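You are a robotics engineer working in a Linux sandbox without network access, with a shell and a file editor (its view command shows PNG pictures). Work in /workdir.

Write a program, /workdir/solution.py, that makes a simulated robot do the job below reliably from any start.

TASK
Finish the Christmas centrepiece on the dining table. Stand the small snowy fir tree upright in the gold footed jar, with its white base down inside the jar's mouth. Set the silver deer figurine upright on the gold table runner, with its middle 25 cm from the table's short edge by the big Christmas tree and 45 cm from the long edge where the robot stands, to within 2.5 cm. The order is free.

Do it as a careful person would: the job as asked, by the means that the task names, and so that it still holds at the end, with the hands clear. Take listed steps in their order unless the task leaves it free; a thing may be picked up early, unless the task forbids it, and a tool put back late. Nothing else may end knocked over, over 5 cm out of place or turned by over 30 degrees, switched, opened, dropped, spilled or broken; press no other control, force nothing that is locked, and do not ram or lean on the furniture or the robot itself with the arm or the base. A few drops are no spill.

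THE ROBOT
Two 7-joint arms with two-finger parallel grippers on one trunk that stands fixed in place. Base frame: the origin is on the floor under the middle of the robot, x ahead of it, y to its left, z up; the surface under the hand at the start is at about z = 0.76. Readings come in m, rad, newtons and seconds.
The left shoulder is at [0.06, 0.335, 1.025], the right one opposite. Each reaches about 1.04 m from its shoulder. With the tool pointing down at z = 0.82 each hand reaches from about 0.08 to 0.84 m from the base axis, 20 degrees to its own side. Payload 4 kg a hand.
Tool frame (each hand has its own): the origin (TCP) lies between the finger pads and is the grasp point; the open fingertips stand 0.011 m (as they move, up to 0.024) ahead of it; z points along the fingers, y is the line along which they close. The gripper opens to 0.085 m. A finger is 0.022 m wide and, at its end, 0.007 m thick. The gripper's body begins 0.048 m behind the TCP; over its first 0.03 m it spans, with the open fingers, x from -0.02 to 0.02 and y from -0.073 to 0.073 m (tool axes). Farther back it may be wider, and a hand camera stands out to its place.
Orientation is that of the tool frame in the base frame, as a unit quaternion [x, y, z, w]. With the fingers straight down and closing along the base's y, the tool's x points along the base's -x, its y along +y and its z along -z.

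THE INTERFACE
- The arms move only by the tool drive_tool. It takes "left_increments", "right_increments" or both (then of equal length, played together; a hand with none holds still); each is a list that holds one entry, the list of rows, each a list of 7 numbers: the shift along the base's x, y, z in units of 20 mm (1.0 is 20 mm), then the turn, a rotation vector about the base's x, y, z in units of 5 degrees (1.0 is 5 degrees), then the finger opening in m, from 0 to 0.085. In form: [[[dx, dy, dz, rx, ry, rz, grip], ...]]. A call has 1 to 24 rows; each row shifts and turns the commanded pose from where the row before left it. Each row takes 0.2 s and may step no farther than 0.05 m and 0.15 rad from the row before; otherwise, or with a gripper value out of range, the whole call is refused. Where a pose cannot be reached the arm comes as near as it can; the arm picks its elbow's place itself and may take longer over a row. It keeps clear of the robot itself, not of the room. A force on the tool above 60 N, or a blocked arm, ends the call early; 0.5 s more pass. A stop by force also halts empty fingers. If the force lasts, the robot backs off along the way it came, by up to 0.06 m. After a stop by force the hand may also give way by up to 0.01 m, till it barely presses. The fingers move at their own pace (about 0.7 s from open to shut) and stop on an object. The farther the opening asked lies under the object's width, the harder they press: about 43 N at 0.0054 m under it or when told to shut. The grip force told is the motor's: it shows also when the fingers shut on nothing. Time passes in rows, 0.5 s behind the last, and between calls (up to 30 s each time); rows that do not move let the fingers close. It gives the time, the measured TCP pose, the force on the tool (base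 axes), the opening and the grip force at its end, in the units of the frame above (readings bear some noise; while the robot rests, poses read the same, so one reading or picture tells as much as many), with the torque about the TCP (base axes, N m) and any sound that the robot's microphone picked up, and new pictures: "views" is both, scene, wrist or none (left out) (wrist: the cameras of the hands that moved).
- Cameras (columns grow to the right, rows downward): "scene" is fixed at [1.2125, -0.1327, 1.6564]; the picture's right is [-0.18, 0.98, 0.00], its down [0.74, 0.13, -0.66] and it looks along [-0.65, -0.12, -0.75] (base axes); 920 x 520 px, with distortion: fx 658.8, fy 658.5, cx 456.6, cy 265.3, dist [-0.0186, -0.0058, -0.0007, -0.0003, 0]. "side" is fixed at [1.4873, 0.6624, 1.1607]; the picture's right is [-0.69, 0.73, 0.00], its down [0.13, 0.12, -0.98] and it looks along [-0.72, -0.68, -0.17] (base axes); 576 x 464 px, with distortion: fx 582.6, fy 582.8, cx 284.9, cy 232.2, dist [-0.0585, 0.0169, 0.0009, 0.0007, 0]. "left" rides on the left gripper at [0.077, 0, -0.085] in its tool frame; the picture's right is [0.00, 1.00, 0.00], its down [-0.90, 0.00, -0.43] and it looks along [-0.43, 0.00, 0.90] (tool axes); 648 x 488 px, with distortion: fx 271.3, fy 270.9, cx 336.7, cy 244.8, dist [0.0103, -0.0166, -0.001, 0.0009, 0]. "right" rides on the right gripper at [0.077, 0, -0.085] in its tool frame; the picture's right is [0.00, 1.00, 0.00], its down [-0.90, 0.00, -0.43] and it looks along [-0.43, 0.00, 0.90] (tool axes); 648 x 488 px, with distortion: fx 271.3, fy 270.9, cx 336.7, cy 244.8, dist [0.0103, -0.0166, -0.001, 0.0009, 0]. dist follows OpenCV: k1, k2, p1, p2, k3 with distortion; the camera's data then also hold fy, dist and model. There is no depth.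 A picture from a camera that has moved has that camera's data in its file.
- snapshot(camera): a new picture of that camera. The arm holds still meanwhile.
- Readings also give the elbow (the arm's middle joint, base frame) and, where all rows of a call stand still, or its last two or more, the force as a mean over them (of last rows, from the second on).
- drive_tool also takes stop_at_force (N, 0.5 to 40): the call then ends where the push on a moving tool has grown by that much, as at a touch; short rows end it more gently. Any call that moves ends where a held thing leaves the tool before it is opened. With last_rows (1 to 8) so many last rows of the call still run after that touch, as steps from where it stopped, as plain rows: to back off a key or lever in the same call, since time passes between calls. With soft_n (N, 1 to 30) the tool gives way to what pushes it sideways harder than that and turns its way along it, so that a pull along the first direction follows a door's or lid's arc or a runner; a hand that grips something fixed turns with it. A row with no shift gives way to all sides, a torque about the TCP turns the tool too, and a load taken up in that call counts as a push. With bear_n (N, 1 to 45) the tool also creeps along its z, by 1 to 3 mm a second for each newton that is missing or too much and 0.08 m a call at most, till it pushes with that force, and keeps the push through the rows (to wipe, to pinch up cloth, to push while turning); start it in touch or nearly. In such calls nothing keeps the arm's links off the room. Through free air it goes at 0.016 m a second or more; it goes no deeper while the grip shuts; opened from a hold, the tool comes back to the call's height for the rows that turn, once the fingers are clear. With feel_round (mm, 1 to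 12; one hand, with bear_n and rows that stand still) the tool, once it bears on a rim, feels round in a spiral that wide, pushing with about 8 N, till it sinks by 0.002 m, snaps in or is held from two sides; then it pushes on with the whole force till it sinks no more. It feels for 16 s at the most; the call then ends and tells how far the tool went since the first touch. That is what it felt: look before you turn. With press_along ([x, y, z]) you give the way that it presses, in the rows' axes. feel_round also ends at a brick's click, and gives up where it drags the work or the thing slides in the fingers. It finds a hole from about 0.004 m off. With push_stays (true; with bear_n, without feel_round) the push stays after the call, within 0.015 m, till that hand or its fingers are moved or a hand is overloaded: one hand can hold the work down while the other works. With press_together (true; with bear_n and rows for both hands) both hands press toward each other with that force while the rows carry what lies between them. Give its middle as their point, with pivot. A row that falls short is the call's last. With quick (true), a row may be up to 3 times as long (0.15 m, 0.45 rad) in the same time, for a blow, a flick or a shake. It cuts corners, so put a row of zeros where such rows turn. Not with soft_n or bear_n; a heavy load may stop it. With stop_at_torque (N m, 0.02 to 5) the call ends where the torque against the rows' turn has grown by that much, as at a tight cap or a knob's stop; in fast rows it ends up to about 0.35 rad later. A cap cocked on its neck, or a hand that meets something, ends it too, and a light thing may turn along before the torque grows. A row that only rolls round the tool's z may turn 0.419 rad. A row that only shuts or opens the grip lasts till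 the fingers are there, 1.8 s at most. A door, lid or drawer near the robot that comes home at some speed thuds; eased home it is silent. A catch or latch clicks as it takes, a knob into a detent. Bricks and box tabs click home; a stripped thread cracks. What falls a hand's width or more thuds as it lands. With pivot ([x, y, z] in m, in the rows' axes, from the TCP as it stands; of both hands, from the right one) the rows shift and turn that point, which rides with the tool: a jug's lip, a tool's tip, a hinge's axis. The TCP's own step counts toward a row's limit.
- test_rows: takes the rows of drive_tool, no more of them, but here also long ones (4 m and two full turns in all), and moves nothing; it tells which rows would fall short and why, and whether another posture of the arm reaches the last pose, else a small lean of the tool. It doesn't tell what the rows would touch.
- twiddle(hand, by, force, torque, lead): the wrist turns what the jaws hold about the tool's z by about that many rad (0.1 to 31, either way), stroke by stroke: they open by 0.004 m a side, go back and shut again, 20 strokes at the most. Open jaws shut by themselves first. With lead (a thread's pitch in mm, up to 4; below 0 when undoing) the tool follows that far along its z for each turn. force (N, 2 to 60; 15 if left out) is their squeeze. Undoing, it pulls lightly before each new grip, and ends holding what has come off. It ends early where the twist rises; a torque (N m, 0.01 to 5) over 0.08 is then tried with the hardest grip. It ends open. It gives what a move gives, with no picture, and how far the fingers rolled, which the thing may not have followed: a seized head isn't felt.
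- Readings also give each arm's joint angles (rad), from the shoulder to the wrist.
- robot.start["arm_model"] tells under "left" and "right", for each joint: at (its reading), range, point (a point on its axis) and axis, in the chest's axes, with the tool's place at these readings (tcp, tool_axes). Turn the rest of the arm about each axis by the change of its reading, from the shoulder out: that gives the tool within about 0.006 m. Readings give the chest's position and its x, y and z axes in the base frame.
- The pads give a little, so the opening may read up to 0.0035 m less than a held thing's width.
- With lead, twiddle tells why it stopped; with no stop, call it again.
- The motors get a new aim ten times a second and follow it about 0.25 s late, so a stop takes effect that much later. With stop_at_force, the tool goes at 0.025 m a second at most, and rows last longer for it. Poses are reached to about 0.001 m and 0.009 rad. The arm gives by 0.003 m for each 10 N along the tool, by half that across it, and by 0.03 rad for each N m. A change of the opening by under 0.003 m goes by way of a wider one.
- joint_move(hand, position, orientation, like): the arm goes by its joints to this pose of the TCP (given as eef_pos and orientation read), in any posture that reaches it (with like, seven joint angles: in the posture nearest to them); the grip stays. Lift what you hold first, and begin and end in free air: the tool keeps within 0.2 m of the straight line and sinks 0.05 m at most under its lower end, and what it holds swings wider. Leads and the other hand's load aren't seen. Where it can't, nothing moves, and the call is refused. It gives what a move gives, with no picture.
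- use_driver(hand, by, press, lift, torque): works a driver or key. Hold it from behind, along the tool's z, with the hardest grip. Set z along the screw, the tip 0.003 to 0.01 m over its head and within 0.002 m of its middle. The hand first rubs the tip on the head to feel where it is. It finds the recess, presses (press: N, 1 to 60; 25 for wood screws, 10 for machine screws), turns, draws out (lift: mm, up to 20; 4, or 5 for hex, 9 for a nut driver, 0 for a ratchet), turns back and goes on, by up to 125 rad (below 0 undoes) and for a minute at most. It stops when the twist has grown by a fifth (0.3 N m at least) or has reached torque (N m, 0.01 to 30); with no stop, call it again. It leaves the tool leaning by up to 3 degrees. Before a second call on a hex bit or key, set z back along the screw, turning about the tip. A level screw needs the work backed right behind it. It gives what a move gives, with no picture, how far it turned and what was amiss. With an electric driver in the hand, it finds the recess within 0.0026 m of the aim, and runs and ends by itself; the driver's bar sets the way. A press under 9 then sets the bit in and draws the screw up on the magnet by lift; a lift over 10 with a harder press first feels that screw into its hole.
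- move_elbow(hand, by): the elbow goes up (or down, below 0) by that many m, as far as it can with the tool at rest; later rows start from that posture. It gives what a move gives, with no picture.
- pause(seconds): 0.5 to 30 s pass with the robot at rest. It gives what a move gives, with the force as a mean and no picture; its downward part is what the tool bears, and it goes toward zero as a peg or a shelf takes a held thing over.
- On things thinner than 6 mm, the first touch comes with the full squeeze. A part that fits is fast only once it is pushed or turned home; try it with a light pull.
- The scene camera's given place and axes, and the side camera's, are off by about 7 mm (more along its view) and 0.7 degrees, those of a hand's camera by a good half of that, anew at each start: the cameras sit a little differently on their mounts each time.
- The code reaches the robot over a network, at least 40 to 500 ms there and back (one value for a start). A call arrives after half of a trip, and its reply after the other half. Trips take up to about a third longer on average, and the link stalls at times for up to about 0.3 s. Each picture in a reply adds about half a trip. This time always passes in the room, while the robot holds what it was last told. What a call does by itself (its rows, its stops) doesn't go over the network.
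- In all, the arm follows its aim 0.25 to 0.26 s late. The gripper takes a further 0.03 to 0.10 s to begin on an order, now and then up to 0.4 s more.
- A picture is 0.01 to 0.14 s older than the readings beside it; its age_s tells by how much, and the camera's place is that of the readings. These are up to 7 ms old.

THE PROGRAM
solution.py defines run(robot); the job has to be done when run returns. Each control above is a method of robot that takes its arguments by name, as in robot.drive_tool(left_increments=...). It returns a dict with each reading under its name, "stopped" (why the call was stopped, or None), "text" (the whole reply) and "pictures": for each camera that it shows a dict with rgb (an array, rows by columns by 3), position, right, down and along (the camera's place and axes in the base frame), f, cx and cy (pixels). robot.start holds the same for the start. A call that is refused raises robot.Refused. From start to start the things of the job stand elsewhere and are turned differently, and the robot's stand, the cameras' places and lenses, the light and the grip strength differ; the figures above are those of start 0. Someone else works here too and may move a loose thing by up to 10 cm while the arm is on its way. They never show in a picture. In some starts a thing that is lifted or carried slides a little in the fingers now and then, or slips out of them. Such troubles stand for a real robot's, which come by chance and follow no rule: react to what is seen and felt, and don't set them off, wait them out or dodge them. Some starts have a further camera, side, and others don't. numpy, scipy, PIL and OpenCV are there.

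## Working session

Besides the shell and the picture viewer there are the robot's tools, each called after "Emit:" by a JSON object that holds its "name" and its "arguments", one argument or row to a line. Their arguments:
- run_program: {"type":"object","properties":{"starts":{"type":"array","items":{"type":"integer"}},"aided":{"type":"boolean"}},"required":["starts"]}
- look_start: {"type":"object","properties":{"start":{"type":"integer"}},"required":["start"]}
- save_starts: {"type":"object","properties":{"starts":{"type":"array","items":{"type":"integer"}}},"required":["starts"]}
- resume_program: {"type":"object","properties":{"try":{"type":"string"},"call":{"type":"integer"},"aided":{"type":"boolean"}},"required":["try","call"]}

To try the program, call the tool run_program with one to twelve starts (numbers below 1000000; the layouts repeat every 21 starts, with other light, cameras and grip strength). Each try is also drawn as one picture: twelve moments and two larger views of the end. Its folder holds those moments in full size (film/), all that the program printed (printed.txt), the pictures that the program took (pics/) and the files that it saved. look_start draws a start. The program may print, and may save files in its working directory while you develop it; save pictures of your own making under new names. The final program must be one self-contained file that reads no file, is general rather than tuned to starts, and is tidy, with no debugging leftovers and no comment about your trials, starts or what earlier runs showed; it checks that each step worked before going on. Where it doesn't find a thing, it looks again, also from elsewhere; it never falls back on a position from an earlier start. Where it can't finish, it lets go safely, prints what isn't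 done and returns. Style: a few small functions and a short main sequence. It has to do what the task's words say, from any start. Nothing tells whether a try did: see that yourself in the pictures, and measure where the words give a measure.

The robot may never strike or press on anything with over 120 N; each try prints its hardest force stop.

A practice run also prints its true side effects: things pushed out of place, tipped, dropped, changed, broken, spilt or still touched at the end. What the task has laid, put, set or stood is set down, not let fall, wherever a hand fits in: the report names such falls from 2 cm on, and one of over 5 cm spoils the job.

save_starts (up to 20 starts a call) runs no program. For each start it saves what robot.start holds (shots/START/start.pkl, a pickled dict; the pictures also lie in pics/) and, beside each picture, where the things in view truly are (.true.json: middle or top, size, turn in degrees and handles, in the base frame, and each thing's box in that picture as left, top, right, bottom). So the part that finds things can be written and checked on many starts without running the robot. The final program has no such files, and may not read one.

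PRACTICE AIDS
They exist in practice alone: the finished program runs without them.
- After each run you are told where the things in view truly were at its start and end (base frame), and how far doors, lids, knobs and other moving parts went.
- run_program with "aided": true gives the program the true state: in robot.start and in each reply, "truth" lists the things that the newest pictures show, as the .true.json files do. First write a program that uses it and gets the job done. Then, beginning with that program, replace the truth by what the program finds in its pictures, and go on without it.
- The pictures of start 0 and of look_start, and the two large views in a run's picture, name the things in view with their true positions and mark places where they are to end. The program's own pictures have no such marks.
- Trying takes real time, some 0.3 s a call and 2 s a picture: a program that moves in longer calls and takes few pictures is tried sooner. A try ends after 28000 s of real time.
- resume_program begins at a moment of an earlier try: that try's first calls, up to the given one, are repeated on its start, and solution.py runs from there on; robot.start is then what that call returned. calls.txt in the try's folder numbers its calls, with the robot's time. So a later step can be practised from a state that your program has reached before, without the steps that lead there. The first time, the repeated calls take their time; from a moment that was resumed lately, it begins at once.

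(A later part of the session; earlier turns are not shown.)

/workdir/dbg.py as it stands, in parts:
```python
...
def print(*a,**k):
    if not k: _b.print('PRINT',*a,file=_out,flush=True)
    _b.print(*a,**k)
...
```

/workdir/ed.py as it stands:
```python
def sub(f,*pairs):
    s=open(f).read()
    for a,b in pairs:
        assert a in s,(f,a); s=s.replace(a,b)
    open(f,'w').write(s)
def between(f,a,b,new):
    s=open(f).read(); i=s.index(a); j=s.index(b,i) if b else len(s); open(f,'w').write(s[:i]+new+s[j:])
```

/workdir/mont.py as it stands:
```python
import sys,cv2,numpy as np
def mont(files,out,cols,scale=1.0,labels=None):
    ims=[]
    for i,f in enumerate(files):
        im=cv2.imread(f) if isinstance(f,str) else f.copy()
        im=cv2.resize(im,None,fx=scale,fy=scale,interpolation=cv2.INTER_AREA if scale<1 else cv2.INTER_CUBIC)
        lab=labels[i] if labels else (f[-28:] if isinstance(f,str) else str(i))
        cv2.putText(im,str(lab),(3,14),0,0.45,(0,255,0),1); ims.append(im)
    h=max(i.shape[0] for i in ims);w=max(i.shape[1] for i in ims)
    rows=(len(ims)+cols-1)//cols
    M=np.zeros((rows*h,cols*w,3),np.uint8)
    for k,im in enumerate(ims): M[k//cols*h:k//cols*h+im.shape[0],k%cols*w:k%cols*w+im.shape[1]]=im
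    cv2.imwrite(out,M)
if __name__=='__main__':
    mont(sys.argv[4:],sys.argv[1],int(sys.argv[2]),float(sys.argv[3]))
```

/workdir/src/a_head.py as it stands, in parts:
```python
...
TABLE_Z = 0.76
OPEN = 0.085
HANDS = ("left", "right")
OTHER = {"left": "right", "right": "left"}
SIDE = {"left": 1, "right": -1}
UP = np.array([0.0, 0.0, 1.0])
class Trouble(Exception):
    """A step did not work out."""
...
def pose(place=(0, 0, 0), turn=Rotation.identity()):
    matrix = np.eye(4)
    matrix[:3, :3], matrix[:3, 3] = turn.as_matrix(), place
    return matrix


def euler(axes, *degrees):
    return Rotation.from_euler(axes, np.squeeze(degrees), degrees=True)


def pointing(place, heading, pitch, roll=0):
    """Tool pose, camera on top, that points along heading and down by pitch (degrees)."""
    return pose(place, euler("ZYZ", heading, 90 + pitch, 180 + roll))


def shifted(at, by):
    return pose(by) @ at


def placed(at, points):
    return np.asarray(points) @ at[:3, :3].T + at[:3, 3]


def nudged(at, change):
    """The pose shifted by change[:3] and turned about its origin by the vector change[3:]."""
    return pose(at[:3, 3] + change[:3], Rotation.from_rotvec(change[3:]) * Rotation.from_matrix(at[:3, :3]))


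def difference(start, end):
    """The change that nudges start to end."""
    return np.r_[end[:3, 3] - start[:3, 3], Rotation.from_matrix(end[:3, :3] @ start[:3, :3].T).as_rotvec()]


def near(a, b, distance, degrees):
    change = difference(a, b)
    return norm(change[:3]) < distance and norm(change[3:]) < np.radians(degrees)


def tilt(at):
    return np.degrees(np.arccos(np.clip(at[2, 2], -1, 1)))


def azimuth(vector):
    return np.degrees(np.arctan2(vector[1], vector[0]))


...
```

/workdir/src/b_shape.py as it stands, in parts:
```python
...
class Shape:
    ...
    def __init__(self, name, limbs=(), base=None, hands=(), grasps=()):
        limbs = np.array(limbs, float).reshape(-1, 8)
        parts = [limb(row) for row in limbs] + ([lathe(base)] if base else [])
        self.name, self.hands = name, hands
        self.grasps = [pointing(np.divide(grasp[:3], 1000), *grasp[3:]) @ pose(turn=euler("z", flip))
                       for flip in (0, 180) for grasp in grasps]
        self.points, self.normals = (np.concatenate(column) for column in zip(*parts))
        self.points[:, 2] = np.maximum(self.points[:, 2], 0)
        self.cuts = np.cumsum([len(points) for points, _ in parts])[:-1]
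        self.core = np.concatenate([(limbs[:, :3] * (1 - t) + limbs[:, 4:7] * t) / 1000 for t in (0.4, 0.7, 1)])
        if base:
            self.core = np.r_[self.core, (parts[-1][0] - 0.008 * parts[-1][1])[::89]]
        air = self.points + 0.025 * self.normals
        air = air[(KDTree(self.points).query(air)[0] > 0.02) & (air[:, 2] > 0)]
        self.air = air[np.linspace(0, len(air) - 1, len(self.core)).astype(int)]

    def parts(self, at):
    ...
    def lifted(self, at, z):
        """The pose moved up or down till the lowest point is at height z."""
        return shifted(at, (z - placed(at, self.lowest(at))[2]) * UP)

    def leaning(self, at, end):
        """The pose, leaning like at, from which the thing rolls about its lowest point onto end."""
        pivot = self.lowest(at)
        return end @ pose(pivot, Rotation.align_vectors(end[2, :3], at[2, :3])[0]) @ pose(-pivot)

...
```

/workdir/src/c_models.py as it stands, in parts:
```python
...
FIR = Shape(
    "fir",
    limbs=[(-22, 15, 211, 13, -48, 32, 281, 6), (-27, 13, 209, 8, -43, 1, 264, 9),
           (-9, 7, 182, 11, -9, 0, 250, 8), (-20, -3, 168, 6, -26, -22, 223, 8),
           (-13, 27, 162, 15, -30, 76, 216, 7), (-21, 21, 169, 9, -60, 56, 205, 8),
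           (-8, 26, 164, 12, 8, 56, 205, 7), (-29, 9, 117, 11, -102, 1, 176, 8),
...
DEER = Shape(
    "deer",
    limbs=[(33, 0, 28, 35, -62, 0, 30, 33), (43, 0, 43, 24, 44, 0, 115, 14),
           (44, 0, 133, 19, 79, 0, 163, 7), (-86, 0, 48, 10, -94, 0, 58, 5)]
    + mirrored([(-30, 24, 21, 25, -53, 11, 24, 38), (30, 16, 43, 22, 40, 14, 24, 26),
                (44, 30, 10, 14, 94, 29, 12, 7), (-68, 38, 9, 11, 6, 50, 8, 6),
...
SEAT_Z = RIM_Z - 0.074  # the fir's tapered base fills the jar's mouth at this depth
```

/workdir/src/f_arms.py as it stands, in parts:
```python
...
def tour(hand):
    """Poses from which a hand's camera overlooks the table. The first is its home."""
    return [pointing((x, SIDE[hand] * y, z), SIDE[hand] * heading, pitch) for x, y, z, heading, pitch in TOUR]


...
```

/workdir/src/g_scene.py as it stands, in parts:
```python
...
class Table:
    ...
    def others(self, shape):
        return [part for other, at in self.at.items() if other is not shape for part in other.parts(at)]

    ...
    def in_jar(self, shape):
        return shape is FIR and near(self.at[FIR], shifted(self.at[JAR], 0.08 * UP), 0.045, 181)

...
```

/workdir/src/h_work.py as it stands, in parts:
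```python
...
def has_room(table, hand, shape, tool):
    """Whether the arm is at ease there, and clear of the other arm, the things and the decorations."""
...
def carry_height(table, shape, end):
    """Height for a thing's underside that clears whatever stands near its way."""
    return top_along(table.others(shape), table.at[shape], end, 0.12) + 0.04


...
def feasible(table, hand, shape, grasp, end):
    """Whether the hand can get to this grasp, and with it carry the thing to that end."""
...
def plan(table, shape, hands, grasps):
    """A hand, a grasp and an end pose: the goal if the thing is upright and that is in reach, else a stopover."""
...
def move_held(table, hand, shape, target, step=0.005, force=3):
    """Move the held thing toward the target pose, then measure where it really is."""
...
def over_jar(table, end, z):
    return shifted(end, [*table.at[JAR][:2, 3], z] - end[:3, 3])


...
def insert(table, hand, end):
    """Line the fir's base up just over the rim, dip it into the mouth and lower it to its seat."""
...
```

```bash
cd /workdir && cat src/g_scene.py src/h_work.py; cat dbg.py topple.py mk.sh sh.sh ed.py
```

```text
# ---------------------------------------------------------------- keeping track of things

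DEER_SPOT = (0.45, -0.25, 0.002)


def in_fingers(tool, at):
    """Poses into which a thing may have swung and twisted between the fingers."""
    pinch, axis = tool[:3, 1], at[:3, 2]
    turns = [Rotation.from_rotvec(swing * pinch + lean * np.cross(pinch, axis), degrees=True)
             * Rotation.from_rotvec(twist * axis, degrees=True)
             for swing, lean, twist in product(range(-70, 71, 10), (-15, 0, 15), range(-60, 61, 15))]
    return [pose(tool[:3, 3], turn) @ shifted(at, -tool[:3, 3]) for turn in turns]


class Table:
    """The table's corner, and where the things on it were last seen."""

    def __init__(self, arms):
        self.arms, self.corner, self.at = arms, None, {}

    def others(self, shape):
        return [part for other, at in self.at.items() if other is not shape for part in other.parts(at)]

    def see(self, shape, views, guesses, span):
        """Note a thing's pose if it is seen clearly; less will do where it was expected (the first guess)."""
        at, share = locate(shape, views, guesses, span)
        found = share + 0.1 * near(at, guesses[0], 0.012, 8) > (0.58 if len(views) > 2 else 0.72)
        if found:
            self.at[shape] = at
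        return found

    def see_jar(self, views):
        at = find_jar(views, self.at.get(JAR))
        if at is not None:
            self.at[JAR] = at

    def survey(self, wanted):
        """Search the whole table, and again from other places while something needed is missing."""
        for _ in range(3):
            views = self.arms.survey()
            if self.corner is None:
                self.corner = find_corner(views)
            self.see_jar(views)
            seen = [shape for shape in (FIR, DEER) if self.see(shape, views, shape.rests(0.55, 0), (0.35, 0.5, 0))]
            if wanted in seen and JAR in self.at and self.corner is not None:
                return
        raise Trouble(f"the {wanted.name}, the jar or the table's corner was not found")

    def see_again(self, shape, views, guesses, span):
        """Like see, for a thing near its last place; the other things are blanked out."""
        at = self.at[shape]
        for view in views:
            view.hide([part for part in self.others(shape) if part[:, 2].max() > at[2, 3]])
        return self.see(shape, views, [at] + guesses, span)

    def find(self, shape):
        """Find a thing that no hand holds: about its last place, else anywhere."""
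        if shape in self.at:
            at = self.at[shape]
            views = [self.arms.watch(hand, at, post) for hand in HANDS for post in (1, 0)]
            if self.see_again(shape, views, shape.rests(*at[:2, 3]), (0.2, 0.2, 0)):
                return
        self.survey(shape)

    def follow(self, hand, shape, posts=(0,)):
        """Measure a thing at or in this hand, with the other hand watching. Gives the views."""
        at = self.at[shape]
        guesses = in_fingers(self.arms.aim[hand], at) if self.arms.holds(hand) else []
        for posts in (posts, (1, 0)):
            views = [self.arms.watch(OTHER[hand], at, post) for post in posts] + [self.arms.look(hand)]
            if self.see_again(shape, views, guesses, [0.017] * 3):
                return views
        raise Trouble(f"the {shape.name} is not where it was expected")

    def goals(self, shape):
        """End poses, the best first. The fir turns its bare side to the ornaments beside the jar."""
        if shape is FIR:
            seat = pose([*self.at[JAR][:2, 3], SEAT_Z], Rotation.from_matrix(self.corner[:3, :3]))
            return [seat @ pose(turn=euler("z", yaw)) for yaw in (-70, -55, -85, -40)]
        return [self.corner @ pose(DEER_SPOT, euler("z", 170 + yaw)) for yaw in sorted(range(-180, 180, 20), key=abs)]

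    def stopovers(self, shape):
        """Poses on the nearest free spot of bare table, for a new grip: upright ones and lying ones."""
        at, taken = self.at[shape], KDTree(np.concatenate(self.others(shape))[:, :2])
        middle = placed(at, shape.core).mean(0)[:2]
        spot = min((self.corner @ pose((0.21, y, 0)) for y in np.arange(-0.75, -0.15, 0.03)),
                   key=lambda spot: norm(spot[:2, 3] - middle) - 10 * min(taken.query(spot[:2, 3])[0], 0.2))
        lying = pose(turn=euler("z", -azimuth(at[:, 2]))) @ shifted(at, [*-middle, -TABLE_Z])
        return ([spot @ pose(turn=euler("z", yaw - 30)) for yaw in sorted(range(-180, 180, 30), key=abs)],
                [spot @ pose(turn=euler("z", yaw)) @ lying for yaw in (90, -90, 60, -60, 120, -120, 30, -30)])

    def in_jar(self, shape):
        return shape is FIR and near(self.at[FIR], shifted(self.at[JAR], 0.08 * UP), 0.045, 181)

    def is_done(self, shape):
        """Whether a thing stands upright at its goal. Only the jar can hold the fir at its seat's height."""
        off = self.at[shape][:3, 3] - self.goals(shape)[0][:3, 3]
        return (shape is FIR or norm(off[:2]) < 0.015) and abs(off[2]) < 0.012 and tilt(self.at[shape]) < 7


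# ---------------------------------------------------------------- planning

def has_room(table, hand, shape, tool):
    """Whether the arm is at ease there, and clear of the other arm, the things and the decorations."""
    wrist, other = backed(tool, WRIST)[:3, 3], WRIST_POSTS[OTHER[hand]][0]
    depth, beside, above = placed(inv(table.corner), wrist)
    x, y, z = placed(inv(tool), np.concatenate(table.others(shape))).T
    at_ease = 0.26 < norm(wrist - SHOULDER[hand]) < 0.72
    off_other = norm(wrist - other) > 0.3 and tool[:3, 2] @ unit(tool[:3, 3] - other) < 0.88
    off_decorations = beside < 0 and (depth < 0.41 or beside > -0.63 and above > 0.33)
    off_table = above > 0.18 and tool[2, 3] - 0.06 * abs(tool[2, 1]) > TABLE_Z + 0.02
    in_the_way = (abs(x) < 0.025) & (abs(y) < 0.06) & (z < 0.015) | (np.hypot(x, y) < 0.09) & (z < -0.06)
    return at_ease and off_other and off_decorations and off_table and not in_the_way.any()


def top_along(parts, start, end, margin):
    """Height of the highest point within this margin of the way from start to end."""
    points, way = np.concatenate(parts), KDTree(np.linspace(start[:2, 3], end[:2, 3], 30))
    return points[way.query(points[:, :2])[0] < margin, 2].max(initial=TABLE_Z)


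def carry_height(table, shape, end):
    """Height for a thing's underside that clears whatever stands near its way."""
    return top_along(table.others(shape), table.at[shape], end, 0.12) + 0.04


def approach(table, hand, tool):
    """The way from home to a grasp: over the things, then along the fingers."""
    height = min(top_along(table.others(None), tour(hand)[0], tool, 0.2) + 0.125, HIGH)
    return [raised(backed(tool, 0.06), height), backed(tool), backed(tool, 0.06), tool]


def feasible(table, hand, shape, grasp, end):
    """Whether the hand can get to this grasp, and with it carry the thing to that end."""
    start, finish, held = table.at[shape] @ grasp, end @ grasp, table.arms.holds(hand)
    if not (held or start[2, 2] < -0.55) or not all(has_room(table, hand, shape, tool) for tool in (start, finish)):
        return False
    above = shape.lifted(end, carry_height(table, shape, end)) @ grasp
    path = ([] if held else approach(table, hand, start)) + [raised(start, above[2, 3]), above, finish, backed(finish)]
    return all(has_room(table, hand, shape, tool) for tool in path) and table.arms.can(hand, path)


def plan(table, shape, hands, grasps):
    """A hand, a grasp and an end pose: the goal if the thing is upright and that is in reach, else a stopover."""
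    direct = product(hands, table.goals(shape), grasps) if tilt(table.at[shape]) < 35 else []
    indirect = [map(reversed, product(grasps, ends, hands)) for ends in table.stopovers(shape)]
    for hand, end, grasp in chain(direct, *indirect):
        if feasible(table, hand, shape, grasp, end):
            return hand, grasp, end
    raise Trouble(f"there is no way to move the {shape.name}")


# ---------------------------------------------------------------- the job

def reach_for(table, hand, shape, grasp):
    """Put the open fingers round a thing, checking on the way that it is still there."""
    arms = table.arms
    arms.watch(OTHER[hand], table.at[shape], 0)
    for stage, leeway in enumerate((0.03, 0.03, 0.02, 0.008)):
        tool = table.at[shape] @ grasp
        stop = approach(table, hand, tool)[stage]
        arms.drive(hand, stop, force=5 if stage else None)
        if not near(arms.tool(hand), stop, 0.01, 4):
            raise Trouble(f"the hand was stopped on its way to the {shape.name}")
        table.follow(hand, shape)
        if not near(table.at[shape] @ grasp, tool, leeway, 10):
            raise Trouble(f"the {shape.name} has moved")


def move_held(table, hand, shape, target, step=0.005, force=3):
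    """Move the held thing toward the target pose, then measure where it really is."""
    arms = table.arms
    grasp = inv(table.at[shape]) @ arms.aim[hand]
    arms.drive(hand, target @ grasp, step, force)
    table.at[shape] = arms.aim[hand] @ inv(grasp)
    if not arms.holds(hand):
        raise Trouble(f"the {shape.name} is not in the fingers")
    by_jar = shape is FIR and norm((table.at[FIR] - table.at[JAR])[:2, 3]) < 0.2
    views = table.follow(hand, shape, (1, 0) if by_jar else (0,))
    if by_jar and table.at[FIR][2, 3] > RIM_Z + 0.005:
        for view in views:
            view.hide(FIR.parts(table.at[FIR]))
        table.see_jar(views)


def over_jar(table, end, z):
    return shifted(end, [*table.at[JAR][:2, 3], z] - end[:3, 3])


def carry(table, hand, shape, grasp):
    """Lift a thing and bring it over its end in short legs. Gives that end."""
    arms = table.arms
    move_held(table, hand, shape, shifted(table.at[shape], 0.04 * UP), 0.008, None)
    _, _, end = plan(table, shape, [hand], [inv(table.at[shape]) @ arms.aim[hand]])
    for _ in range(18):
        at = table.at[shape]
        if end[2, 3] == SEAT_Z:
            end = over_jar(table, end, SEAT_Z)
        height = carry_height(table, shape, end)
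        hangs = shape is DEER and tilt(at) < 35
        if hangs and height < TABLE_Z + 0.05 and not near(at @ grasp, arms.aim[hand], 0.025, 181):
            print("The deer has slid in the fingers; setting it down for a new grip.")
            return pose([*at[:2, 3], TABLE_Z], euler("z", azimuth(at[:, 0])))
        change = difference(at, shape.lifted(shape.leaning(at, end) if hangs else end, height))
        legs = max(norm(change[:3]) / 0.12, norm(change[3:]) / 0.7)
        if shape.lifted(at, height)[2, 3] > at[2, 3] + 0.015:
            move_held(table, hand, shape, shape.lifted(at, height), 0.008, None)
        elif legs > 0.15:
            move_held(table, hand, shape, nudged(at, change / np.ceil(legs)))
        else:
            return end
    raise Trouble(f"the {shape.name} could not be carried")


def set_down(table, hand, shape, end):
    """Lower the held thing till it touches, then let it settle flat."""
    move_held(table, hand, shape, shifted(shape.leaning(table.at[shape], end), 0.008 * UP))
    for force in (4, 6, 8, 10):
        move_held(table, hand, shape, shifted(end, -0.002 * UP), 0.002, force)
        if table.at[shape][2, 3] < end[2, 3] + force / 1000 and tilt(table.at[shape] @ inv(end)) < 4:
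            return
    raise Trouble(f"the {shape.name} did not come down")


def insert(table, hand, end):
    """Line the fir's base up just over the rim, dip it into the mouth and lower it to its seat."""
    for _ in range(12):
        at = table.at[FIR]
        if at[2, 3] < SEAT_Z + 0.005 and tilt(at) < 5:
            return
        if at[2, 3] < RIM_Z - 0.02:
            z = SEAT_Z - 0.003
        elif near(at, over_jar(table, end, RIM_Z + 0.015), 0.004, 5):
            z = RIM_Z - 0.03
        else:
            z = RIM_Z + 0.015
        move_held(table, hand, FIR, over_jar(table, end, z), 0.003)
    raise Trouble("the fir did not go into the jar")


def put_back(table, hand, shape, start):
    """Lower a thing that is still held by touch alone: in the jar if it is in it, else where it was."""
    arms, at = table.arms, table.at[shape]
    grasp = inv(at) @ arms.aim[hand]
    if table.in_jar(shape):
        start = shifted(at, (SEAT_Z - at[2, 3]) * UP)
    else:
        for stop in (at, start):
            arms.drive(hand, shape.lifted(stop, carry_height(table, shape, start) + 0.02) @ grasp, 0.005)
    arms.drive(hand, shifted(start, -0.003 * UP) @ grasp, 0.003, 6)
    table.at[shape] = start


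def transfer(table, shape, grasps):
    """One pick and place. It ends with the hand open and at home; a grasp that failed is ranked last."""
    arms, start = table.arms, table.at[shape]
    arms.park()
    hand, grasp, end = plan(table, shape, shape.hands, grasps)
    try:
        reach_for(table, hand, shape, grasp)
        arms.fingers(hand, 0)
        if not table.in_jar(shape):
            end = carry(table, hand, shape, grasp)
        if end[2, 3] == SEAT_Z:
            insert(table, hand, end)
        else:
            set_down(table, hand, shape, end)
    except (Trouble, arms.robot.Refused) as trouble:
        print("Trying again:", trouble)
        grasps.sort(key=lambda other: other is grasp)
        if arms.holds(hand):
            put_back(table, hand, shape, start)
    finally:
        arms.fingers(hand, OPEN)
        arms.drive(hand, backed(arms.aim[hand]), 0.01)
        arms.home(hand)


def bring(table, shape):
    """Move a thing until it is seen to stand at its goal. Gives the reason if that fails."""
    grasps = list(shape.grasps)
    try:
        for attempt in range(9):
            if attempt:
                transfer(table, shape, grasps)
            table.find(shape)
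            if table.is_done(shape):
                return None
        return "too many attempts"
    except (Trouble, table.arms.robot.Refused) as trouble:
        return str(trouble)


def run(robot):
    table = Table(Arms(robot))
    for _ in ("do the job", "check that it holds, and mend it if not"):
        failures = {shape: bring(table, shape) for shape in (FIR, DEER)}
    table.arms.park()
    for shape, failure in failures.items():
        if failure:
            print(f"Not done: the {shape.name} is not in its place ({failure}).")

# ---- development instrumentation
import pickle as _pk, time as _time, traceback as _tb
_out=open('out.txt','w'); _LOG=[]; _TAG=['survey']
np.set_printoptions(precision=3,suppress=True,linewidth=200)
def log(*a): print(*a,file=_out,flush=True)
def _err(a,b):
    d=difference(a,b); return np.r_[d[:3]*1000,np.degrees(d[3:])].round(1)
def _show(at): return '%s hd %.0f p %.0f'%(at[:3,3].round(3),np.degrees(np.arctan2(at[1,2],at[0,2])),np.degrees(np.arcsin(np.clip(-at[2,2],-1,1))))
def _thing(at): return '%s yaw %.0f tilt %.1f'%(at[:3,3].round(4),np.degrees(np.arctan2(at[1,0],at[0,0])),tilt(at))
_drive,_shoot,_swing=Arms.drive,Arms.shoot,Arms.home
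def _d(s,h,t,*a,**k):
    r=_drive(s,h,t,*a,**k); n=s.readings
    log('  %.0f'%n['t'],h,_show(t),'OK' if r else 'FAIL '+str(n['stopped']),_err(t,s.tool(h)),'F',n[h+'_ft_force'],'gap',n[h+'_finger_gap'],'q',np.round(n[h+'_joint angles'],1),a,k or '',[l for l in n['text'].split('\n') if 'sound' in l.lower() or 'heard' in l.lower()] or '')
    return r
def _w(s,h):
    r=_swing(s,h); n=s.readings; t=tour(h)[0]
    log('  %.0f'%n['t'],h,'SWING',_show(t),n['stopped'],_err(t,s.tool(h)),'q',np.round(n[h+'_joint angles'],1)); return r
def _s(s,h):
    p,n=_shoot(s,h); q=dict(p); q['rgb']=cv2.imencode('.png',p['rgb'])[1]
    _LOG.append(dict(tag=_TAG[0],cam=h,pic=q,mount=s.mount,truth=s.robot.pause(seconds=.5).get('truth') if 'truth' in s.robot.start else None,now={k:v for k,v in n.items() if k not in('pictures','truth')})); log('  shot',len(_LOG)-1,h); return p,n
Arms.drive,Arms.shoot,Arms.home=_d,_s,_w
_locate=locate
def locate(shape,views,*a,**k):
    t=_time.process_time(); r=_locate(shape,views,*a,**k); log('LOCATE',shape.name,len(views),_thing(r[0]),'q %.2f'%r[1],'%.1fs'%(_time.process_time()-t))
    _LOG[-1].setdefault('found',[]).append((shape.name,len(views),r)); return r
_find_jar,_rim=find_jar,rim_scores
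def rim_scores(*a):
    r=_rim(*a); _rim.r=r; return r
def find_jar(views,last):
    r=_find_jar(views,last); pl,sc=_rim.r; b=pl[sc.argmax()]
    log('JAR',len(views),None if r is None else r[:2,3].round(4).tolist(),b.round(3),'%.2f %.2f'%(sc.max(),sc[norm(pl-b,axis=1)>.012].max())); return r
_find_corner=find_corner
def find_corner(v):
    r=_find_corner(v); log('CORNER',None if r is None else _thing(r)); return r
_mh=move_held
def move_held(table,hand,shape,*a,**k):
    _mh(table,hand,shape,*a,**k); n=table.arms.readings; log('HELD %.0f'%n['t'],shape.name,_thing(table.at[shape]),'| grasp',_show(inv(table.at[shape])@table.arms.tool(hand)),n[hand+'_finger_gap'],n[hand+'_grip_force'],n.get(hand+'_mean force')[2],'q %.2f'%_LOG[-1]['found'][-1][2][1])
_plan=plan
def plan(table,shape,*a):
    h,g,e=_plan(table,shape,*a); _TAG[0]=shape.name; log('PLAN',shape.name,h,'grasp',_show(g),'end',_thing(e)); return h,g,e
import builtins as _b
def print(*a,**k):
    if not k: _b.print('PRINT',*a,file=_out,flush=True)
    _b.print(*a,**k)
_run=run
def run(robot):
    try: _run(robot)
    except Exception: log(_tb.format_exc()); print('CRASH')
    finally: _pk.dump(_LOG,open('log.pkl','wb'))

_bring=bring; _once=[]
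def bring(table,shape):
    if not _once:
        _once.append(1); table.find(FIR); arms=table.arms; at=table.at[FIR]
        rng=np.random.default_rng(int(arms.robot.start['pictures']['left']['rgb'].sum()))
        a=np.radians(rng.choice([-100,-60,-30,-10,10,30,50,75,100])); d=np.array([np.cos(a),np.sin(a),0]); log('TOPPLE',np.degrees(a))
        top=placed(at,[-.027,.01,.235]); h='right'; arms.fingers(h,.03)
        T=lambda p:pointing(p,np.degrees(a),90)
        arms.drive(h,T(top-.08*d+.09*UP)); arms.drive(h,T(top-.08*d)); arms.drive(h,T(top+.075*d),.01); arms.drive(h,T(top+.1*UP)); arms.fingers(h,OPEN); arms.home(h)
    if shape is FIR and len(_once)<2:
        _once.append(1); return _bring(table,shape)
#!/bin/sh
cat /workdir/src/[a-y]_*.py $1 /workdir/dbg.py > /workdir/solution.py
#!/bin/sh
sed -E 's/stopped in row ([0-9]+) \([a-z]* hand\): the force on the tool changed[^[]*/force\1 /; s/stopped in row ([0-9]+) \([a-z]* hand\): ([^;[]{0,30})[^[]*/stop\1 \2 /; s/ +/ /g; s/\{.stop_at_force.: ([0-9]+)\}/f\1/' | cut -c1-${1:-160}
def sub(f,*pairs):
    s=open(f).read()
    for a,b in pairs:
        assert a in s,(f,a); s=s.replace(a,b)
    open(f,'w').write(s)
def between(f,a,b,new):
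    s=open(f).read(); i=s.index(a); j=s.index(b,i) if b else len(s); open(f,'w').write(s[:i]+new+s[j:])
```

```bash
cd /workdir && cat dev.py; echo ------; cat t6.py; echo ------; cat t2.py; echo -----; cat t4.py; ls runs; ls runs/* | tail -20; nproc
```

```text
import glob,pickle,time,sys
for f in sorted(glob.glob('/workdir/src/[a-y]_*.py')): exec(compile(open(f).read(),f,'exec'))
from mont import mont
from vis import truth
np.set_printoptions(precision=1,suppress=True,linewidth=170)
def truepose(t):
    at=pose([*t['centre'][:2],TABLE_Z],euler('z',t['yaw']))
    return at@pose([.027,-.004,0]) if 'fir' in t['name'] else at
def load(run):
    out=[]
    for l in pickle.load(open(run+'/log.pkl','rb')):
        p=dict(l['pic']); p['rgb']=cv2.imdecode(p['rgb'],1)
        v=View(p,l['now'],l['mount'][l['cam']]); v.tag=l['tag'];v.hand=l['cam'];v.truth=l.get('truth');v.now=l['now'];v.found=l.get('found',[]); out.append(v)
    return out
def overlay(v,items,crop=None,S=1):
    im=v.rgb[...,::-1].copy(); im[v.free==0]=im[v.free==0]//2+np.uint8([60,0,0])
    pts=[outline(s,a,v)[1] for s,a in items]; o=np.zeros(2)
    if crop:
        q=v.project(placed(items[0][1],items[0][0].points)).clip(0,[648,488]); c=(q.min(0)+q.max(0))/2; half=max((q.max(0)-q.min(0)).max()/2+10,40); o=c-half; S=crop/2/half
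        im=cv2.warpAffine(im,np.array([[S,0,-o[0]*S],[0,S,-o[1]*S]]),(crop,crop),flags=cv2.INTER_CUBIC)
    for p,col in zip(pts,[(0,0,255),(255,0,0),(0,255,0)]):
        for u in ((p-o)*S).round().astype(int): cv2.circle(im,tuple(map(int,u)),1 if crop else 0,col,-1)
    return im
def err(a,b):
    d=difference(a,b); return np.r_[d[:3]*1000,np.degrees(d[3:])]
def corner_true(s):
    c=truth(s%21)['table runner']['own_corners'][0]; return np.array([round((c[0]-.323)*20)/20,round((c[1]+.095)*20)/20,.76])
------
from t4 import *
from t3 import quality
from collections import Counter

def pl(t,sh=FIR):
    try: h,g,e=plan(t,sh,sh.hands,sh.grasps); return h[0],[x is g for x in sh.grasps].index(True),round(azimuth(e[:,0])),'J' if e[2,3]>.8 else 's'
    except Trouble: return None
print()
for s in range(21):
    T=truth(s); c=corner_true(s); t=Table(A()); t.corner=pose(c); t.at={JAR:pose(c+[.49,-.548,0])}
    for n,x in T.items():
        if 'fir' in n: t.at[FIR]=truepose(x)
        if 'deer' in n: t.at[DEER]=truepose(x)
    a=pl(t); t.at[FIR]=t.goals(FIR)[0]; print(s,*a,*pl(t,DEER),end=' | ')
V=load('runs/016_start122'); F=[f for v in V for f in v.found]
c=corner_true(122); t.corner=pose(c); t.at={JAR:pose(c+[.49,-.548,0]),FIR:F[-2][2][0],DEER:F[-1][2][0]}; t0=time.time(); print('\n122',pl(t),time.time()-t0,pl(t,DEER))
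R_=[]
for _ in range(0):
    t=scene(); r=pl(t); R_.append(r and (r[1]%(len(FIR.grasps)//2),r[3])); at=t.at[FIR]
    if not r: print((at[:2,3]-t.corner[:2,3]).round(2).tolist(),'dir',round(azimuth(at[:,2])),'tilt',round(tilt(at)),'side',round(azimuth(-at[2,:3])))
print(Counter(R_))
------
import sys
from dev import *
import dev
def prep(v,k,cap=.6):
    b=cv2.GaussianBlur(v.rgb.astype(np.float32),(0,0),0.8); red,green,blue=cv2.split(np.log(b+25))
    v.warmth=np.minimum((red-blue)*(1+k*np.clip((b[...,0]-225)/30,0,1)),cap)
def mk(mode):
    def edges(view, pixels, out, reach):
        offsets = np.linspace(-reach, reach, 25)
        line = pixels[:, None] + offsets[:, None] * out[:, None]
        warmer, lighter = (sample(image, line + 1.5 * out[:, None]) - sample(image, line - 1.5 * out[:, None]) for image in (view.warmth, view.light))
        contrast = mode(warmer,lighter)
        best = (contrast * np.exp(-(offsets / reach) ** 2)).argmax(1)
        rows = np.arange(len(pixels))
        return line[rows, best], np.minimum(contrast[rows, best] / 0.15, 1)
    return edges
A=lambda w,l:np.maximum(w+.5*abs(l),0)
B=lambda w,l:np.maximum(w,0)+.5*abs(l)
variants=[('B75',0,lambda w,l:np.maximum(w,0)+.75*abs(l)),('B1',0,lambda w,l:np.maximum(w,0)+abs(l)),('Bs',0,lambda w,l:np.maximum(w,0)+np.maximum(l,-.5*l)),('B.2',.2,B)]
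rng=np.random.default_rng(0)
for run in sys.argv[1:]:
    V=load('runs/'+run)[:130]; s=int(run.split('start')[1]); c=corner_true(s); jar=JAR.parts(pose(c+[.49,-.548,0]))
    res={n:[] for n,_,_ in variants}
    for i,v in enumerate(V):
        for name,n,(at,q) in v.found:
            if q<.505 or n==10: continue
            shape=FIR if name=='fir' else DEER; views=V[i-n+1:i+1]
            if at[2,3]<RIM_Z:
                for w in views: w.hide(jar)
            offs=[nudged(at,np.r_[unit(rng.normal(size=3))*.04,0,0,rng.normal()*.7]) for _ in range(2)]
            for vn,k,mode in variants:
                for w in views: prep(w,k)
                dev.edges=mk(mode)
                a,q1=fit(shape,at,views); fs=[fit(shape,o,views) for o in offs]
                res[vn].append((name=='fir',q1,max([f[1] for f in fs if not near(f[0],a,.012,8)],default=0),norm(err(a,at)[:3]),tilt(a) if at[2,3]<.7605 and tilt(at)<5 else np.nan))
    print(run)
    for vn in res:
        r=np.array(res[vn]); print('  %4s'%vn,*['| %s true min %.2f med %.2f false max %.2f med %.2f d %.1f tilt %.2f'%('fir' if f else 'deer',x[:,1].min(),np.median(x[:,1]),x[:,2].max(),np.median(x[:,2]),x[:,3].max(),np.nanmean(x[:,4])) for f in (1,0) for x in [r[r[:,0]==f]] if len(x)],flush=True)
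-----
from dev import *
rng=np.random.default_rng(1)
SPREAD=.25
class A:
    def holds(s,h): return False
    def can(s,h,p): return True
R=[r for r in FIR.rests(0,0)[::30] if tilt(r)<95]
W=np.array([3 if tilt(r)<80 else 1.5 for r in R]); W/=W.sum()
LID=Shape('lid',base=[(0,60),(40,50),(110,10)]); BALL=Shape('b',base=[(0,10),(38,38),(76,10)])
def scene():
  while True:
    s=rng.integers(21); T=truth(s); c=corner_true(s)
    f=[truepose(t) for n,t in T.items() if 'fir' in n][0]; d=[truepose(t) for n,t in T.items() if 'deer' in n][0]
    a=rng.uniform(0,6.28); xy=f[:2,3]+rng.uniform(.02,SPREAD)*np.array([np.cos(a),np.sin(a)])
    if xy[0]<c[0]+.06 or xy[1]<c[1]-.75: continue
    r=R[rng.choice(len(R),p=W)]; yaw=euler('z',azimuth(f[:,0])+rng.uniform(-60,60))
    t=Table(A()); t.corner=pose(c); t.at={JAR:pose(c+[.49,-.548,0]),DEER:d}
    obs=KDTree(np.concatenate(t.others(FIR)+LID.parts(pose(c+[.42,-.657,0]))+BALL.parts(pose(c+[.366,-.797,0]))))
    rv=Rotation.from_matrix(r[:3,:3]).as_rotvec()
    for k in np.linspace(0,1,15):
        turn=yaw*Rotation.from_rotvec(rv*k); at=pose([*xy,TABLE_Z-turn.apply(FIR.points)[:,2].min()],turn)
        if obs.query(placed(at,FIR.points[::5]),distance_upper_bound=.01)[0].min()<.005: break
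    if tilt(at)<25: continue
    P=placed(at,FIR.points)
    if P[P[:,2]<TABLE_Z+.004,0].min()<c[0]: continue
    t.at[FIR]=at; o=[np.concatenate(t.others(FIR))[::4]]; t.others=lambda s,o=o,f=[placed(at,FIR.points[::9])]:o if s is FIR else o+f; t.k=k
    t.orn=np.concatenate(LID.parts(pose(c+[.42,-.657,0]))+BALL.parts(pose(c+[.366,-.797,0])))
    return t
def ok(t,g,stops):
    st=t.at[FIR]@g
    if st[2,2]>-.55: return False
    for h in HANDS:
        if all(has_room(t,h,FIR,x) for x in [st]):
            if any(feasible(t,h,FIR,g,e) for e in stops): return True
    return False
if __name__=='__main__':
    C=pickle.load(open('cands.pkl','rb')); S=[scene() for _ in range(250)]
    G=[[pointing(np.array(c[1:4])/1000,c[4],c[5],c[6]+r) for r in (0,180)] for c in C]
    bad=[];M=[]
    for t in S:
        stops=t.stopovers(FIR)
        if not any(ok(t,g,stops) for g in FIR.grasps):
            bad.append(t); M.append([any(ok(t,g,stops) for g in gg[:1]) for gg in G])

    M=np.array(M); print(len(bad)); left=np.ones(len(M),bool)
    top=np.array(C)[:,0]==-1; print('top covers',M[:,top].any(1).sum())
    for _ in range(12):
        j=(M[left].sum(0)*(top|(_>5))+np.array(C)[:,7]/10).argmax(); print(np.round(C[j]).astype(int),M[left,j].sum()); left&=~M[:,j]
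003_start2
004_start2
005_start2
006_start15
006_start17
006_start4
006_start9
007_start15
007_start4
007_start9
008_start15
009_start5
010_start0
010_start1
010_start10
010_start11
010_start3
010_start6
010_start7
010_start8
011_start0
011_start2
011_start3
011_start7
012_start0
012_start18
012_start2
012_start3
013_start0
013_start5
013_start6
014_start0
014_start15
014_start6
014_start8
015_start105
015_start106
015_start107
015_start108
015_start109
015_start110
015_start111
015_start112
015_start113
015_start114
015_start115
016_start115
016_start116
016_start117
016_start118
016_start119
016_start120
016_start121
016_start122
016_start123
016_start124
016_start125
017_start0
017_start1
017_start10
017_start11
017_start14
017_start15
017_start3
017_start7
018_start0
018_start1
018_start11
018_start17
018_start6
018_start9

runs/018_start6:
calls.txt
film
film.png
log.pkl
out.txt
pics
printed.txt
solution.py

runs/018_start9:
calls.txt
film
film.png
log.pkl
out.txt
pics
printed.txt
solution.py
2
```

```bash
cd /workdir && cp -r src /tmp/src_before && cat > /tmp/e1.py <<'EOF'
from ed import *
sub('src/b_shape.py',
('''        self.grasps = [pointing(np.divide(grasp[:3], 1000), *grasp[3:]) @ pose(turn=euler("z", flip))
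                       for flip in (0, 180) for grasp in grasps]
''',''),
('''        air = self.points + 0.025 * self.normals
        air = air[(KDTree(self.points).query(air)[0] > 0.02) & (air[:, 2] > 0)]
        self.air = air[np.linspace(0, len(air) - 1, len(self.core)).astype(int)]
''','''        self.middle, surface = self.core.mean(0), KDTree(self.points)
        air = self.points + 0.025 * self.normals
        air = air[(surface.query(air)[0] > 0.02) & (air[:, 2] > 0)]
        self.air = air[np.linspace(0, len(air) - 1, len(self.core)).astype(int)]
        self.grasps = [pointing(np.divide(grasp[:3], 1000), *grasp[3:]) for grasp in grasps]
        flipped = [grasp @ pose(turn=euler("z", 180)) for grasp in self.grasps]
        self.grasps += [grasp for grasp in flipped if surface.query(placed(grasp, HAND_CAMERA))[0] > 0.06]
'''))
sub('src/a_head.py',('OPEN = 0.085\n','OPEN = 0.085\nHAND_CAMERA = (0.077, 0, -0.085)\n'))
sub('src/d_see.py',('placed(at, shape.core).mean(0)','placed(at, shape.middle)'))
sub('src/g_scene.py',
('''        """Poses on the nearest free spot of bare table, for a new grip: upright ones and lying ones."""''',
 '''        """Poses on a free spot of bare table between the arms, for a new grip: upright ones and lying ones."""'''),
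('''        middle = placed(at, shape.core).mean(0)[:2]
''',''),
('norm(spot[:2, 3] - middle) - 10','abs(spot[1, 3] + 0.15) - 10'),
('[*-middle, -TABLE_Z]','[*-placed(at, shape.middle)[:2], -TABLE_Z]'),
('''    def see(self, shape''','''    def grasp(self, hand, shape):
        """The hand's pose on a thing."""
        return inv(self.at[shape]) @ self.arms.aim[hand]

    def see(self, shape'''))
sub('src/h_work.py',
('beside < 0 and (depth','beside < min(0, above - 0.45) and (depth'),
('''def top_along(parts, start, end, margin):
    """Height of the highest point within this margin of the way from start to end."""
    points, way = np.concatenate(parts), KDTree(np.linspace(start[:2, 3], end[:2, 3], 30))
    return points[way.query(points[:, :2])[0] < margin, 2].max(initial=TABLE_Z)
''','''def top_along(parts, start, end, point, margin):
    """Height of the highest part within this margin of a point that rides from the pose start to end."""
    way = KDTree([placed(nudged(start, change), point)[:2] for change in np.linspace(0, difference(start, end), 20)])
    points = np.concatenate(parts)
    return points[way.query(points[:, :2])[0] < margin, 2].max(initial=TABLE_Z)
'''),
('''    return top_along(table.others(shape), table.at[shape], end, 0.12) + 0.04
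''','''    return 0.04 + max(top_along(table.others(shape), table.at[shape], end, point, 0.12)
                      for point in ((0, 0, 0), shape.middle))
'''),
('tour(hand)[0], tool, 0.2)','tour(hand)[0], tool, (0, 0, 0), 0.2)'),
('''    if not (held or start[2, 2] < -0.55) or not all(has_room(table, hand, shape, tool) for tool in (start, finish)):
        return False
''','''    if not (has_room(table, hand, shape, finish) and (held or start[2, 2] < -0.55 and has_room(table, hand, shape, start))):
        return False
'''),
('''    arms = table.arms
    grasp = inv(table.at[shape]) @ arms.aim[hand]
''','''    arms, grasp = table.arms, table.grasp(hand, shape)
'''),
('''def carry(table, hand, shape, grasp):
    """Lift a thing and bring it over its end in short legs. Gives that end."""
    arms = table.arms
    move_held(table, hand, shape, shifted(table.at[shape], 0.04 * UP), 0.008, None)
    _, _, end = plan(table, shape, [hand], [inv(table.at[shape]) @ arms.aim[hand]])
    for _ in range(18):
        at = table.at[shape]
''','''def carry(table, hand, shape, grasp, end):
    """Lift a thing and bring it over its end in short legs. Gives that end, which is chosen anew after a slide."""
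    move_held(table, hand, shape, shifted(table.at[shape], 0.04 * UP), 0.008, None)
    planned = grasp
    for _ in range(18):
        at, held = table.at[shape], table.grasp(hand, shape)
        if not near(held, planned, 0.015, 10):
            _, planned, end = plan(table, shape, [hand], [held])
'''),
('not near(at @ grasp, arms.aim[hand], 0.025, 181)','not near(held, grasp, 0.025, 181)'),
('''def put_back(table, hand, shape, start):''','''def put_back(table, hand, shape, grasp, start):'''),
('''    arms, at = table.arms, table.at[shape]
    grasp = inv(at) @ arms.aim[hand]
    if table.in_jar(shape):
''','''    arms, at, held = table.arms, table.at[shape], table.grasp(hand, shape)
    if table.in_jar(shape) or feasible(table, hand, shape, held, start):
        grasp = held
    if table.in_jar(shape):
'''),
('carry(table, hand, shape, grasp)\n','carry(table, hand, shape, grasp, end)\n'),
('put_back(table, hand, shape, start)\n','put_back(table, hand, shape, grasp, start)\n'),
)
EOF
PYTHONPATH=. python /tmp/e1.py && time python t6.py; python - <<'EOF'
import os; os.chdir('/workdir')
import sys; sys.path.insert(0,'.')
from dev import *
print(len(FIR.grasps),len(DEER.grasps),FIR.middle*1000,DEER.middle*1000)
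EOF
```

```text
0 r 0 -70 J l 0 170 s | 1 r 0 -70 J l 0 170 s | 2 r 0 -70 J l 0 170 s | 3 r 0 -70 J l 0 170 s | 4 r 0 -70 J l 0 170 s | 5 r 0 -70 J l 0 170 s | 6 r 1 -70 J l 0 170 s | 7 r 0 -70 J l 0 170 s | 8 r 3 -55 J l 0 170 s | 9 r 0 -70 J l 0 170 s | 10 r 0 -70 J l 0 170 s | 11 r 0 -70 J l 0 170 s | 12 r 0 -70 J l 0 170 s | 13 r 0 -70 J l 0 170 s | 14 r 0 -70 J l 0 170 s | 15 r 1 -70 J l 0 170 s | 16 r 0 -70 J l 0 170 s | 17 r 0 -70 J l 0 170 s | 18 r 0 -70 J l 0 170 s | 19 r 0 -70 J l 0 170 s | 20 r 0 -70 J l 0 170 s | 
122 ('r', 24, -30, 's') 0.6472370624542236 None
Counter()
50 8 [-17.7   8.6 139.6] [-0.6 -0.  64.7]
real	0m5.839s
user	0m5.260s
sys	0m0.572s
```

```bash
cd /workdir && grep -E "LOCATE|PLAN|PRINT|shot" runs/018_start9/out.txt | awk '/shot/{s=$2;next}{print s,$0}' | sed -n 1,60p | ./sh.sh 120
```

```text
9 LOCATE fir 10 [ 0.448 -0.231 0.76 ] yaw -176 tilt 1.0 q 0.81 8.0s
9 LOCATE deer 10 [0.392 0.143 0.76 ] yaw -90 tilt 0.2 q 0.97 5.0s
13 LOCATE fir 4 [ 0.392 -0.281 0.824] yaw 128 tilt 94.7 q 0.88 2.2s
13 PLAN fir right grasp [-0.034 0.014 0.257] hd 5 p 15 end [ 0.51 -0.402 0.76 ] yaw 30 tilt 0.0
16 LOCATE fir 2 [ 0.391 -0.282 0.824] yaw 130 tilt 94.2 q 0.88 0.4s
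18 LOCATE fir 2 [ 0.391 -0.281 0.825] yaw 127 tilt 94.6 q 0.89 0.3s
20 LOCATE fir 2 [ 0.392 -0.28 0.826] yaw 126 tilt 94.9 q 0.87 0.3s
22 LOCATE fir 2 [ 0.393 -0.282 0.823] yaw 134 tilt 94.0 q 0.85 0.3s
24 LOCATE fir 2 [ 0.403 -0.291 0.825] yaw 178 tilt 88.1 q 0.81 1.9s
24 PLAN fir right grasp [-0.044 0.012 0.255] hd 0 p 22 end [ 0.51 -0.402 0.76 ] yaw 30 tilt 0.0
26 LOCATE fir 2 [ 0.401 -0.3 0.821] yaw -139 tilt 79.0 q 0.84 0.3s
28 LOCATE fir 2 [ 0.401 -0.301 0.844] yaw -139 tilt 78.5 q 0.81 0.3s
30 LOCATE fir 2 [ 0.432 -0.328 0.832] yaw -52 tilt 66.7 q 0.77 11.2s
32 LOCATE fir 2 [ 0.474 -0.404 0.802] yaw -22 tilt 33.2 q 0.57 12.8s
35 LOCATE fir 3 [ 0.469 -0.375 0.832] yaw -1 tilt 40.8 q 0.68 15.7s
37 LOCATE fir 2 [ 0.481 -0.354 0.827] yaw 8 tilt 31.1 q 0.56 9.4s
40 LOCATE fir 3 [ 0.486 -0.375 0.805] yaw 11 tilt 24.8 q 0.49 14.7s
40 PRINT Trying again: the fir is not where it was expected
44 LOCATE fir 4 [ 0.477 -0.278 0.821] yaw 115 tilt 93.8 q 0.87 2.2s
44 PLAN fir right grasp [-0.034 0.014 0.257] hd 5 p 15 end [ 0.51 -0.402 0.76 ] yaw 30 tilt 0.0
47 LOCATE fir 2 [ 0.477 -0.278 0.823] yaw 114 tilt 93.6 q 0.85 0.3s
49 LOCATE fir 2 [ 0.476 -0.277 0.824] yaw 113 tilt 93.9 q 0.80 0.3s
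51 LOCATE fir 2 [ 0.476 -0.277 0.823] yaw 113 tilt 93.8 q 0.79 0.4s
53 LOCATE fir 2 [ 0.475 -0.276 0.825] yaw 108 tilt 94.4 q 0.77 0.3s
55 LOCATE fir 2 [ 0.486 -0.296 0.812] yaw -170 tilt 82.5 q 0.73 12.0s
55 PLAN fir right grasp [-0.035 0.015 0.256] hd 1 p 26 end [ 0.51 -0.402 0.76 ] yaw 30 tilt 0.0
57 LOCATE fir 2 [ 0.475 -0.296 0.822] yaw -164 tilt 75.4 q 0.50 12.7s
60 LOCATE fir 3 [ 0.476 -0.309 0.814] yaw 142 tilt 74.4 q 0.57 16.9s
60 PRINT Trying again: the fir is not where it was expected
64 LOCATE fir 4 [ 0.494 -0.293 0.824] yaw 106 tilt 94.7 q 0.88 1.9s
64 PLAN fir right grasp [-0.035 0.008 0.257] hd -40 p 15 end [ 0.51 -0.402 0.76 ] yaw 90 tilt 0.0
67 LOCATE fir 2 [ 0.494 -0.294 0.823] yaw 107 tilt 93.7 q 0.80 0.3s
69 LOCATE fir 2 [ 0.493 -0.293 0.822] yaw 108 tilt 93.7 q 0.77 0.3s
71 LOCATE fir 2 [ 0.493 -0.293 0.822] yaw 109 tilt 93.6 q 0.77 0.4s
73 LOCATE fir 2 [ 0.492 -0.291 0.824] yaw 106 tilt 94.1 q 0.73 0.4s
75 LOCATE fir 2 [ 0.488 -0.288 0.867] yaw 85 tilt 94.3 q 0.73 11.6s
75 PLAN fir right grasp [-0.033 0.007 0.257] hd -44 p 16 end [ 0.51 -0.402 0.76 ] yaw -0 tilt 0.0
77 LOCATE fir 2 [ 0.494 -0.316 0.857] yaw -40 tilt 80.9 q 0.68 11.5s
79 LOCATE fir 2 [ 0.506 -0.35 0.831] yaw -40 tilt 54.7 q 0.61 14.0s
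82 LOCATE fir 3 [ 0.505 -0.35 0.83 ] yaw -39 tilt 54.9 q 0.58 17.2s
84 LOCATE fir 2 [ 0.51 -0.376 0.816] yaw -22 tilt 28.0 q 0.70 12.2s
86 LOCATE fir 2 [ 0.51 -0.405 0.797] yaw -0 tilt 0.5 q 0.60 12.5s
89 LOCATE fir 3 [ 0.508 -0.405 0.797] yaw -1 tilt 0.5 q 0.62 17.1s
91 LOCATE fir 2 [ 0.51 -0.402 0.769] yaw 2 tilt 0.6 q 0.66 16.7s
93 LOCATE fir 2 [ 0.511 -0.404 0.761] yaw 0 tilt 0.9 q 0.69 12.4s
97 LOCATE fir 4 [ 0.509 -0.405 0.759] yaw -1 tilt 1.0 q 0.85 1.9s
97 PLAN fir right grasp [-0.027 0.01 0.232] hd 70 p 45 end [ 0.791 -0.198 0.822] yaw -70 tilt 0.0
100 LOCATE fir 2 [ 0.508 -0.407 0.76 ] yaw -1 tilt 1.4 q 0.85 0.3s
102 LOCATE fir 2 [ 0.508 -0.405 0.76 ] yaw -1 tilt 0.6 q 0.84 0.3s
104 LOCATE fir 2 [ 0.508 -0.406 0.76 ] yaw -1 tilt 0.9 q 0.82 0.3s
106 LOCATE fir 2 [ 0.51 -0.403 0.76 ] yaw -0 tilt 0.3 q 0.82 0.3s
108 LOCATE fir 2 [ 0.5 -0.404 0.81 ] yaw 4 tilt 3.2 q 0.49 9.7s
111 LOCATE fir 3 [ 0.495 -0.394 0.809] yaw 4 tilt 5.3 q 0.47 15.3s
111 PRINT Trying again: the fir is not where it was expected
115 LOCATE fir 4 [ 0.497 -0.4 0.759] yaw -0 tilt 1.1 q 0.83 1.9s
115 PLAN fir right grasp [-0.027 0.01 0.232] hd 55 p 45 end [ 0.791 -0.198 0.822] yaw -70 tilt 0.0
118 LOCATE fir 2 [ 0.495 -0.402 0.759] yaw -1 tilt 1.5 q 0.86 0.3s
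120 LOCATE fir 2 [ 0.496 -0.398 0.759] yaw -0 tilt 0.6 q 0.87 0.3s
122 LOCATE fir 2 [ 0.495 -0.402 0.759] yaw -1 tilt 1.4 q 0.82 0.3s
124 LOCATE fir 2 [ 0.499 -0.399 0.759] yaw 0 tilt 0.4 q 0.81 0.3s
```

```bash
cd /workdir && cat > /tmp/e2.py <<'EOF'
from ed import *
between('src/h_work.py','def carry(table','def set_down','''def carry(table, hand, shape, grasp):
    """Lift a thing and bring it over its end in short legs. Gives that end, which is chosen anew after a slide."""
    move_held(table, hand, shape, shifted(table.at[shape], 0.04 * UP), 0.008, None)
    _, planned, end = plan(table, shape, [hand], [table.grasp(hand, shape)])
    for _ in range(18):
        at, held = table.at[shape], table.grasp(hand, shape)
        hangs = shape is DEER and tilt(at) < 35
        if hangs and not near(held, grasp, 0.025, 181) and carry_height(table, shape, at) < TABLE_Z + 0.05:
            print("The deer has slid in the fingers; setting it down for a new grip.")
            return pose([*at[:2, 3], TABLE_Z], euler("z", azimuth(at[:, 0])))
        if not near(held, planned, 0.015, 10):
            _, planned, end = plan(table, shape, [hand], [held])
        if end[2, 3] == SEAT_Z:
            end = over_jar(table, end, SEAT_Z)
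        height = carry_height(table, shape, end)
        change = difference(at, shape.lifted(shape.leaning(at, end) if hangs else end, height))
        legs = max(norm(change[:3]) / 0.12, norm(change[3:]) / 0.7)
        if shape.lifted(at, height)[2, 3] > at[2, 3] + 0.015:
            move_held(table, hand, shape, shape.lifted(at, height), 0.008, None)
        elif legs > 0.15:
            move_held(table, hand, shape, nudged(at, change / np.ceil(legs)))
        else:
            return end
    raise Trouble(f"the {shape.name} could not be carried")


''')
sub('src/h_work.py',('carry(table, hand, shape, grasp, end)\n','carry(table, hand, shape, grasp)\n'))
EOF
PYTHONPATH=. python /tmp/e2.py && ./mk.sh && python -c "import solution" && rm -f out.txt; for r in runs/015_* runs/016_*; do echo $r $(grep -E "LOCATE (fir|deer) [23] " $r/out.txt | sed -E 's/.*LOCATE ([a-z]+) ([23]).* q ([0-9.]+).*/\3 \1\2/' | sort | head -3 | tr '\n' ' '); done
```

```text
runs/015_start105 0.73 fir3 0.74 deer2 0.77 fir2
runs/015_start106 0.73 fir2 0.76 deer2 0.77 fir3
runs/015_start107 0.59 fir3 0.67 fir2 0.71 fir2
runs/015_start108 0.72 fir2 0.74 deer2 0.75 fir3
runs/015_start109 0.06 fir3 0.07 fir2 0.78 fir3
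runs/015_start110 0.15 fir3 0.18 fir2 0.72 fir2
runs/015_start111 0.20 deer3 0.25 deer2 0.77 fir2
runs/015_start112 0.18 deer2 0.20 deer3 0.77 deer2
runs/015_start113 0.68 fir3 0.72 fir3 0.73 deer2
runs/015_start114 0.13 deer2 0.20 deer3 0.72 fir3
runs/015_start115 0.46 fir3 0.49 fir2 0.50 fir2
runs/016_start115 0.60 fir2 0.64 fir3 0.75 fir3
runs/016_start116 0.68 fir2 0.71 deer2 0.78 deer2
runs/016_start117 0.72 fir2 0.76 deer2 0.77 deer2
runs/016_start118 0.30 deer3 0.64 deer2 0.80 fir3
runs/016_start119 0.80 deer2 0.80 deer2 0.80 fir2
runs/016_start120 0.79 fir2 0.80 fir3 0.82 deer2
runs/016_start121 0.24 fir2 0.27 fir3 0.68 fir2
runs/016_start122 0.22 fir3 0.24 fir2 0.91 fir2
runs/016_start123 0.20 deer2 0.70 deer3 0.76 fir3
runs/016_start124 0.75 deer2 0.79 deer2 0.79 fir2
runs/016_start125 0.78 fir2 0.80 deer2 0.80 fir3
```

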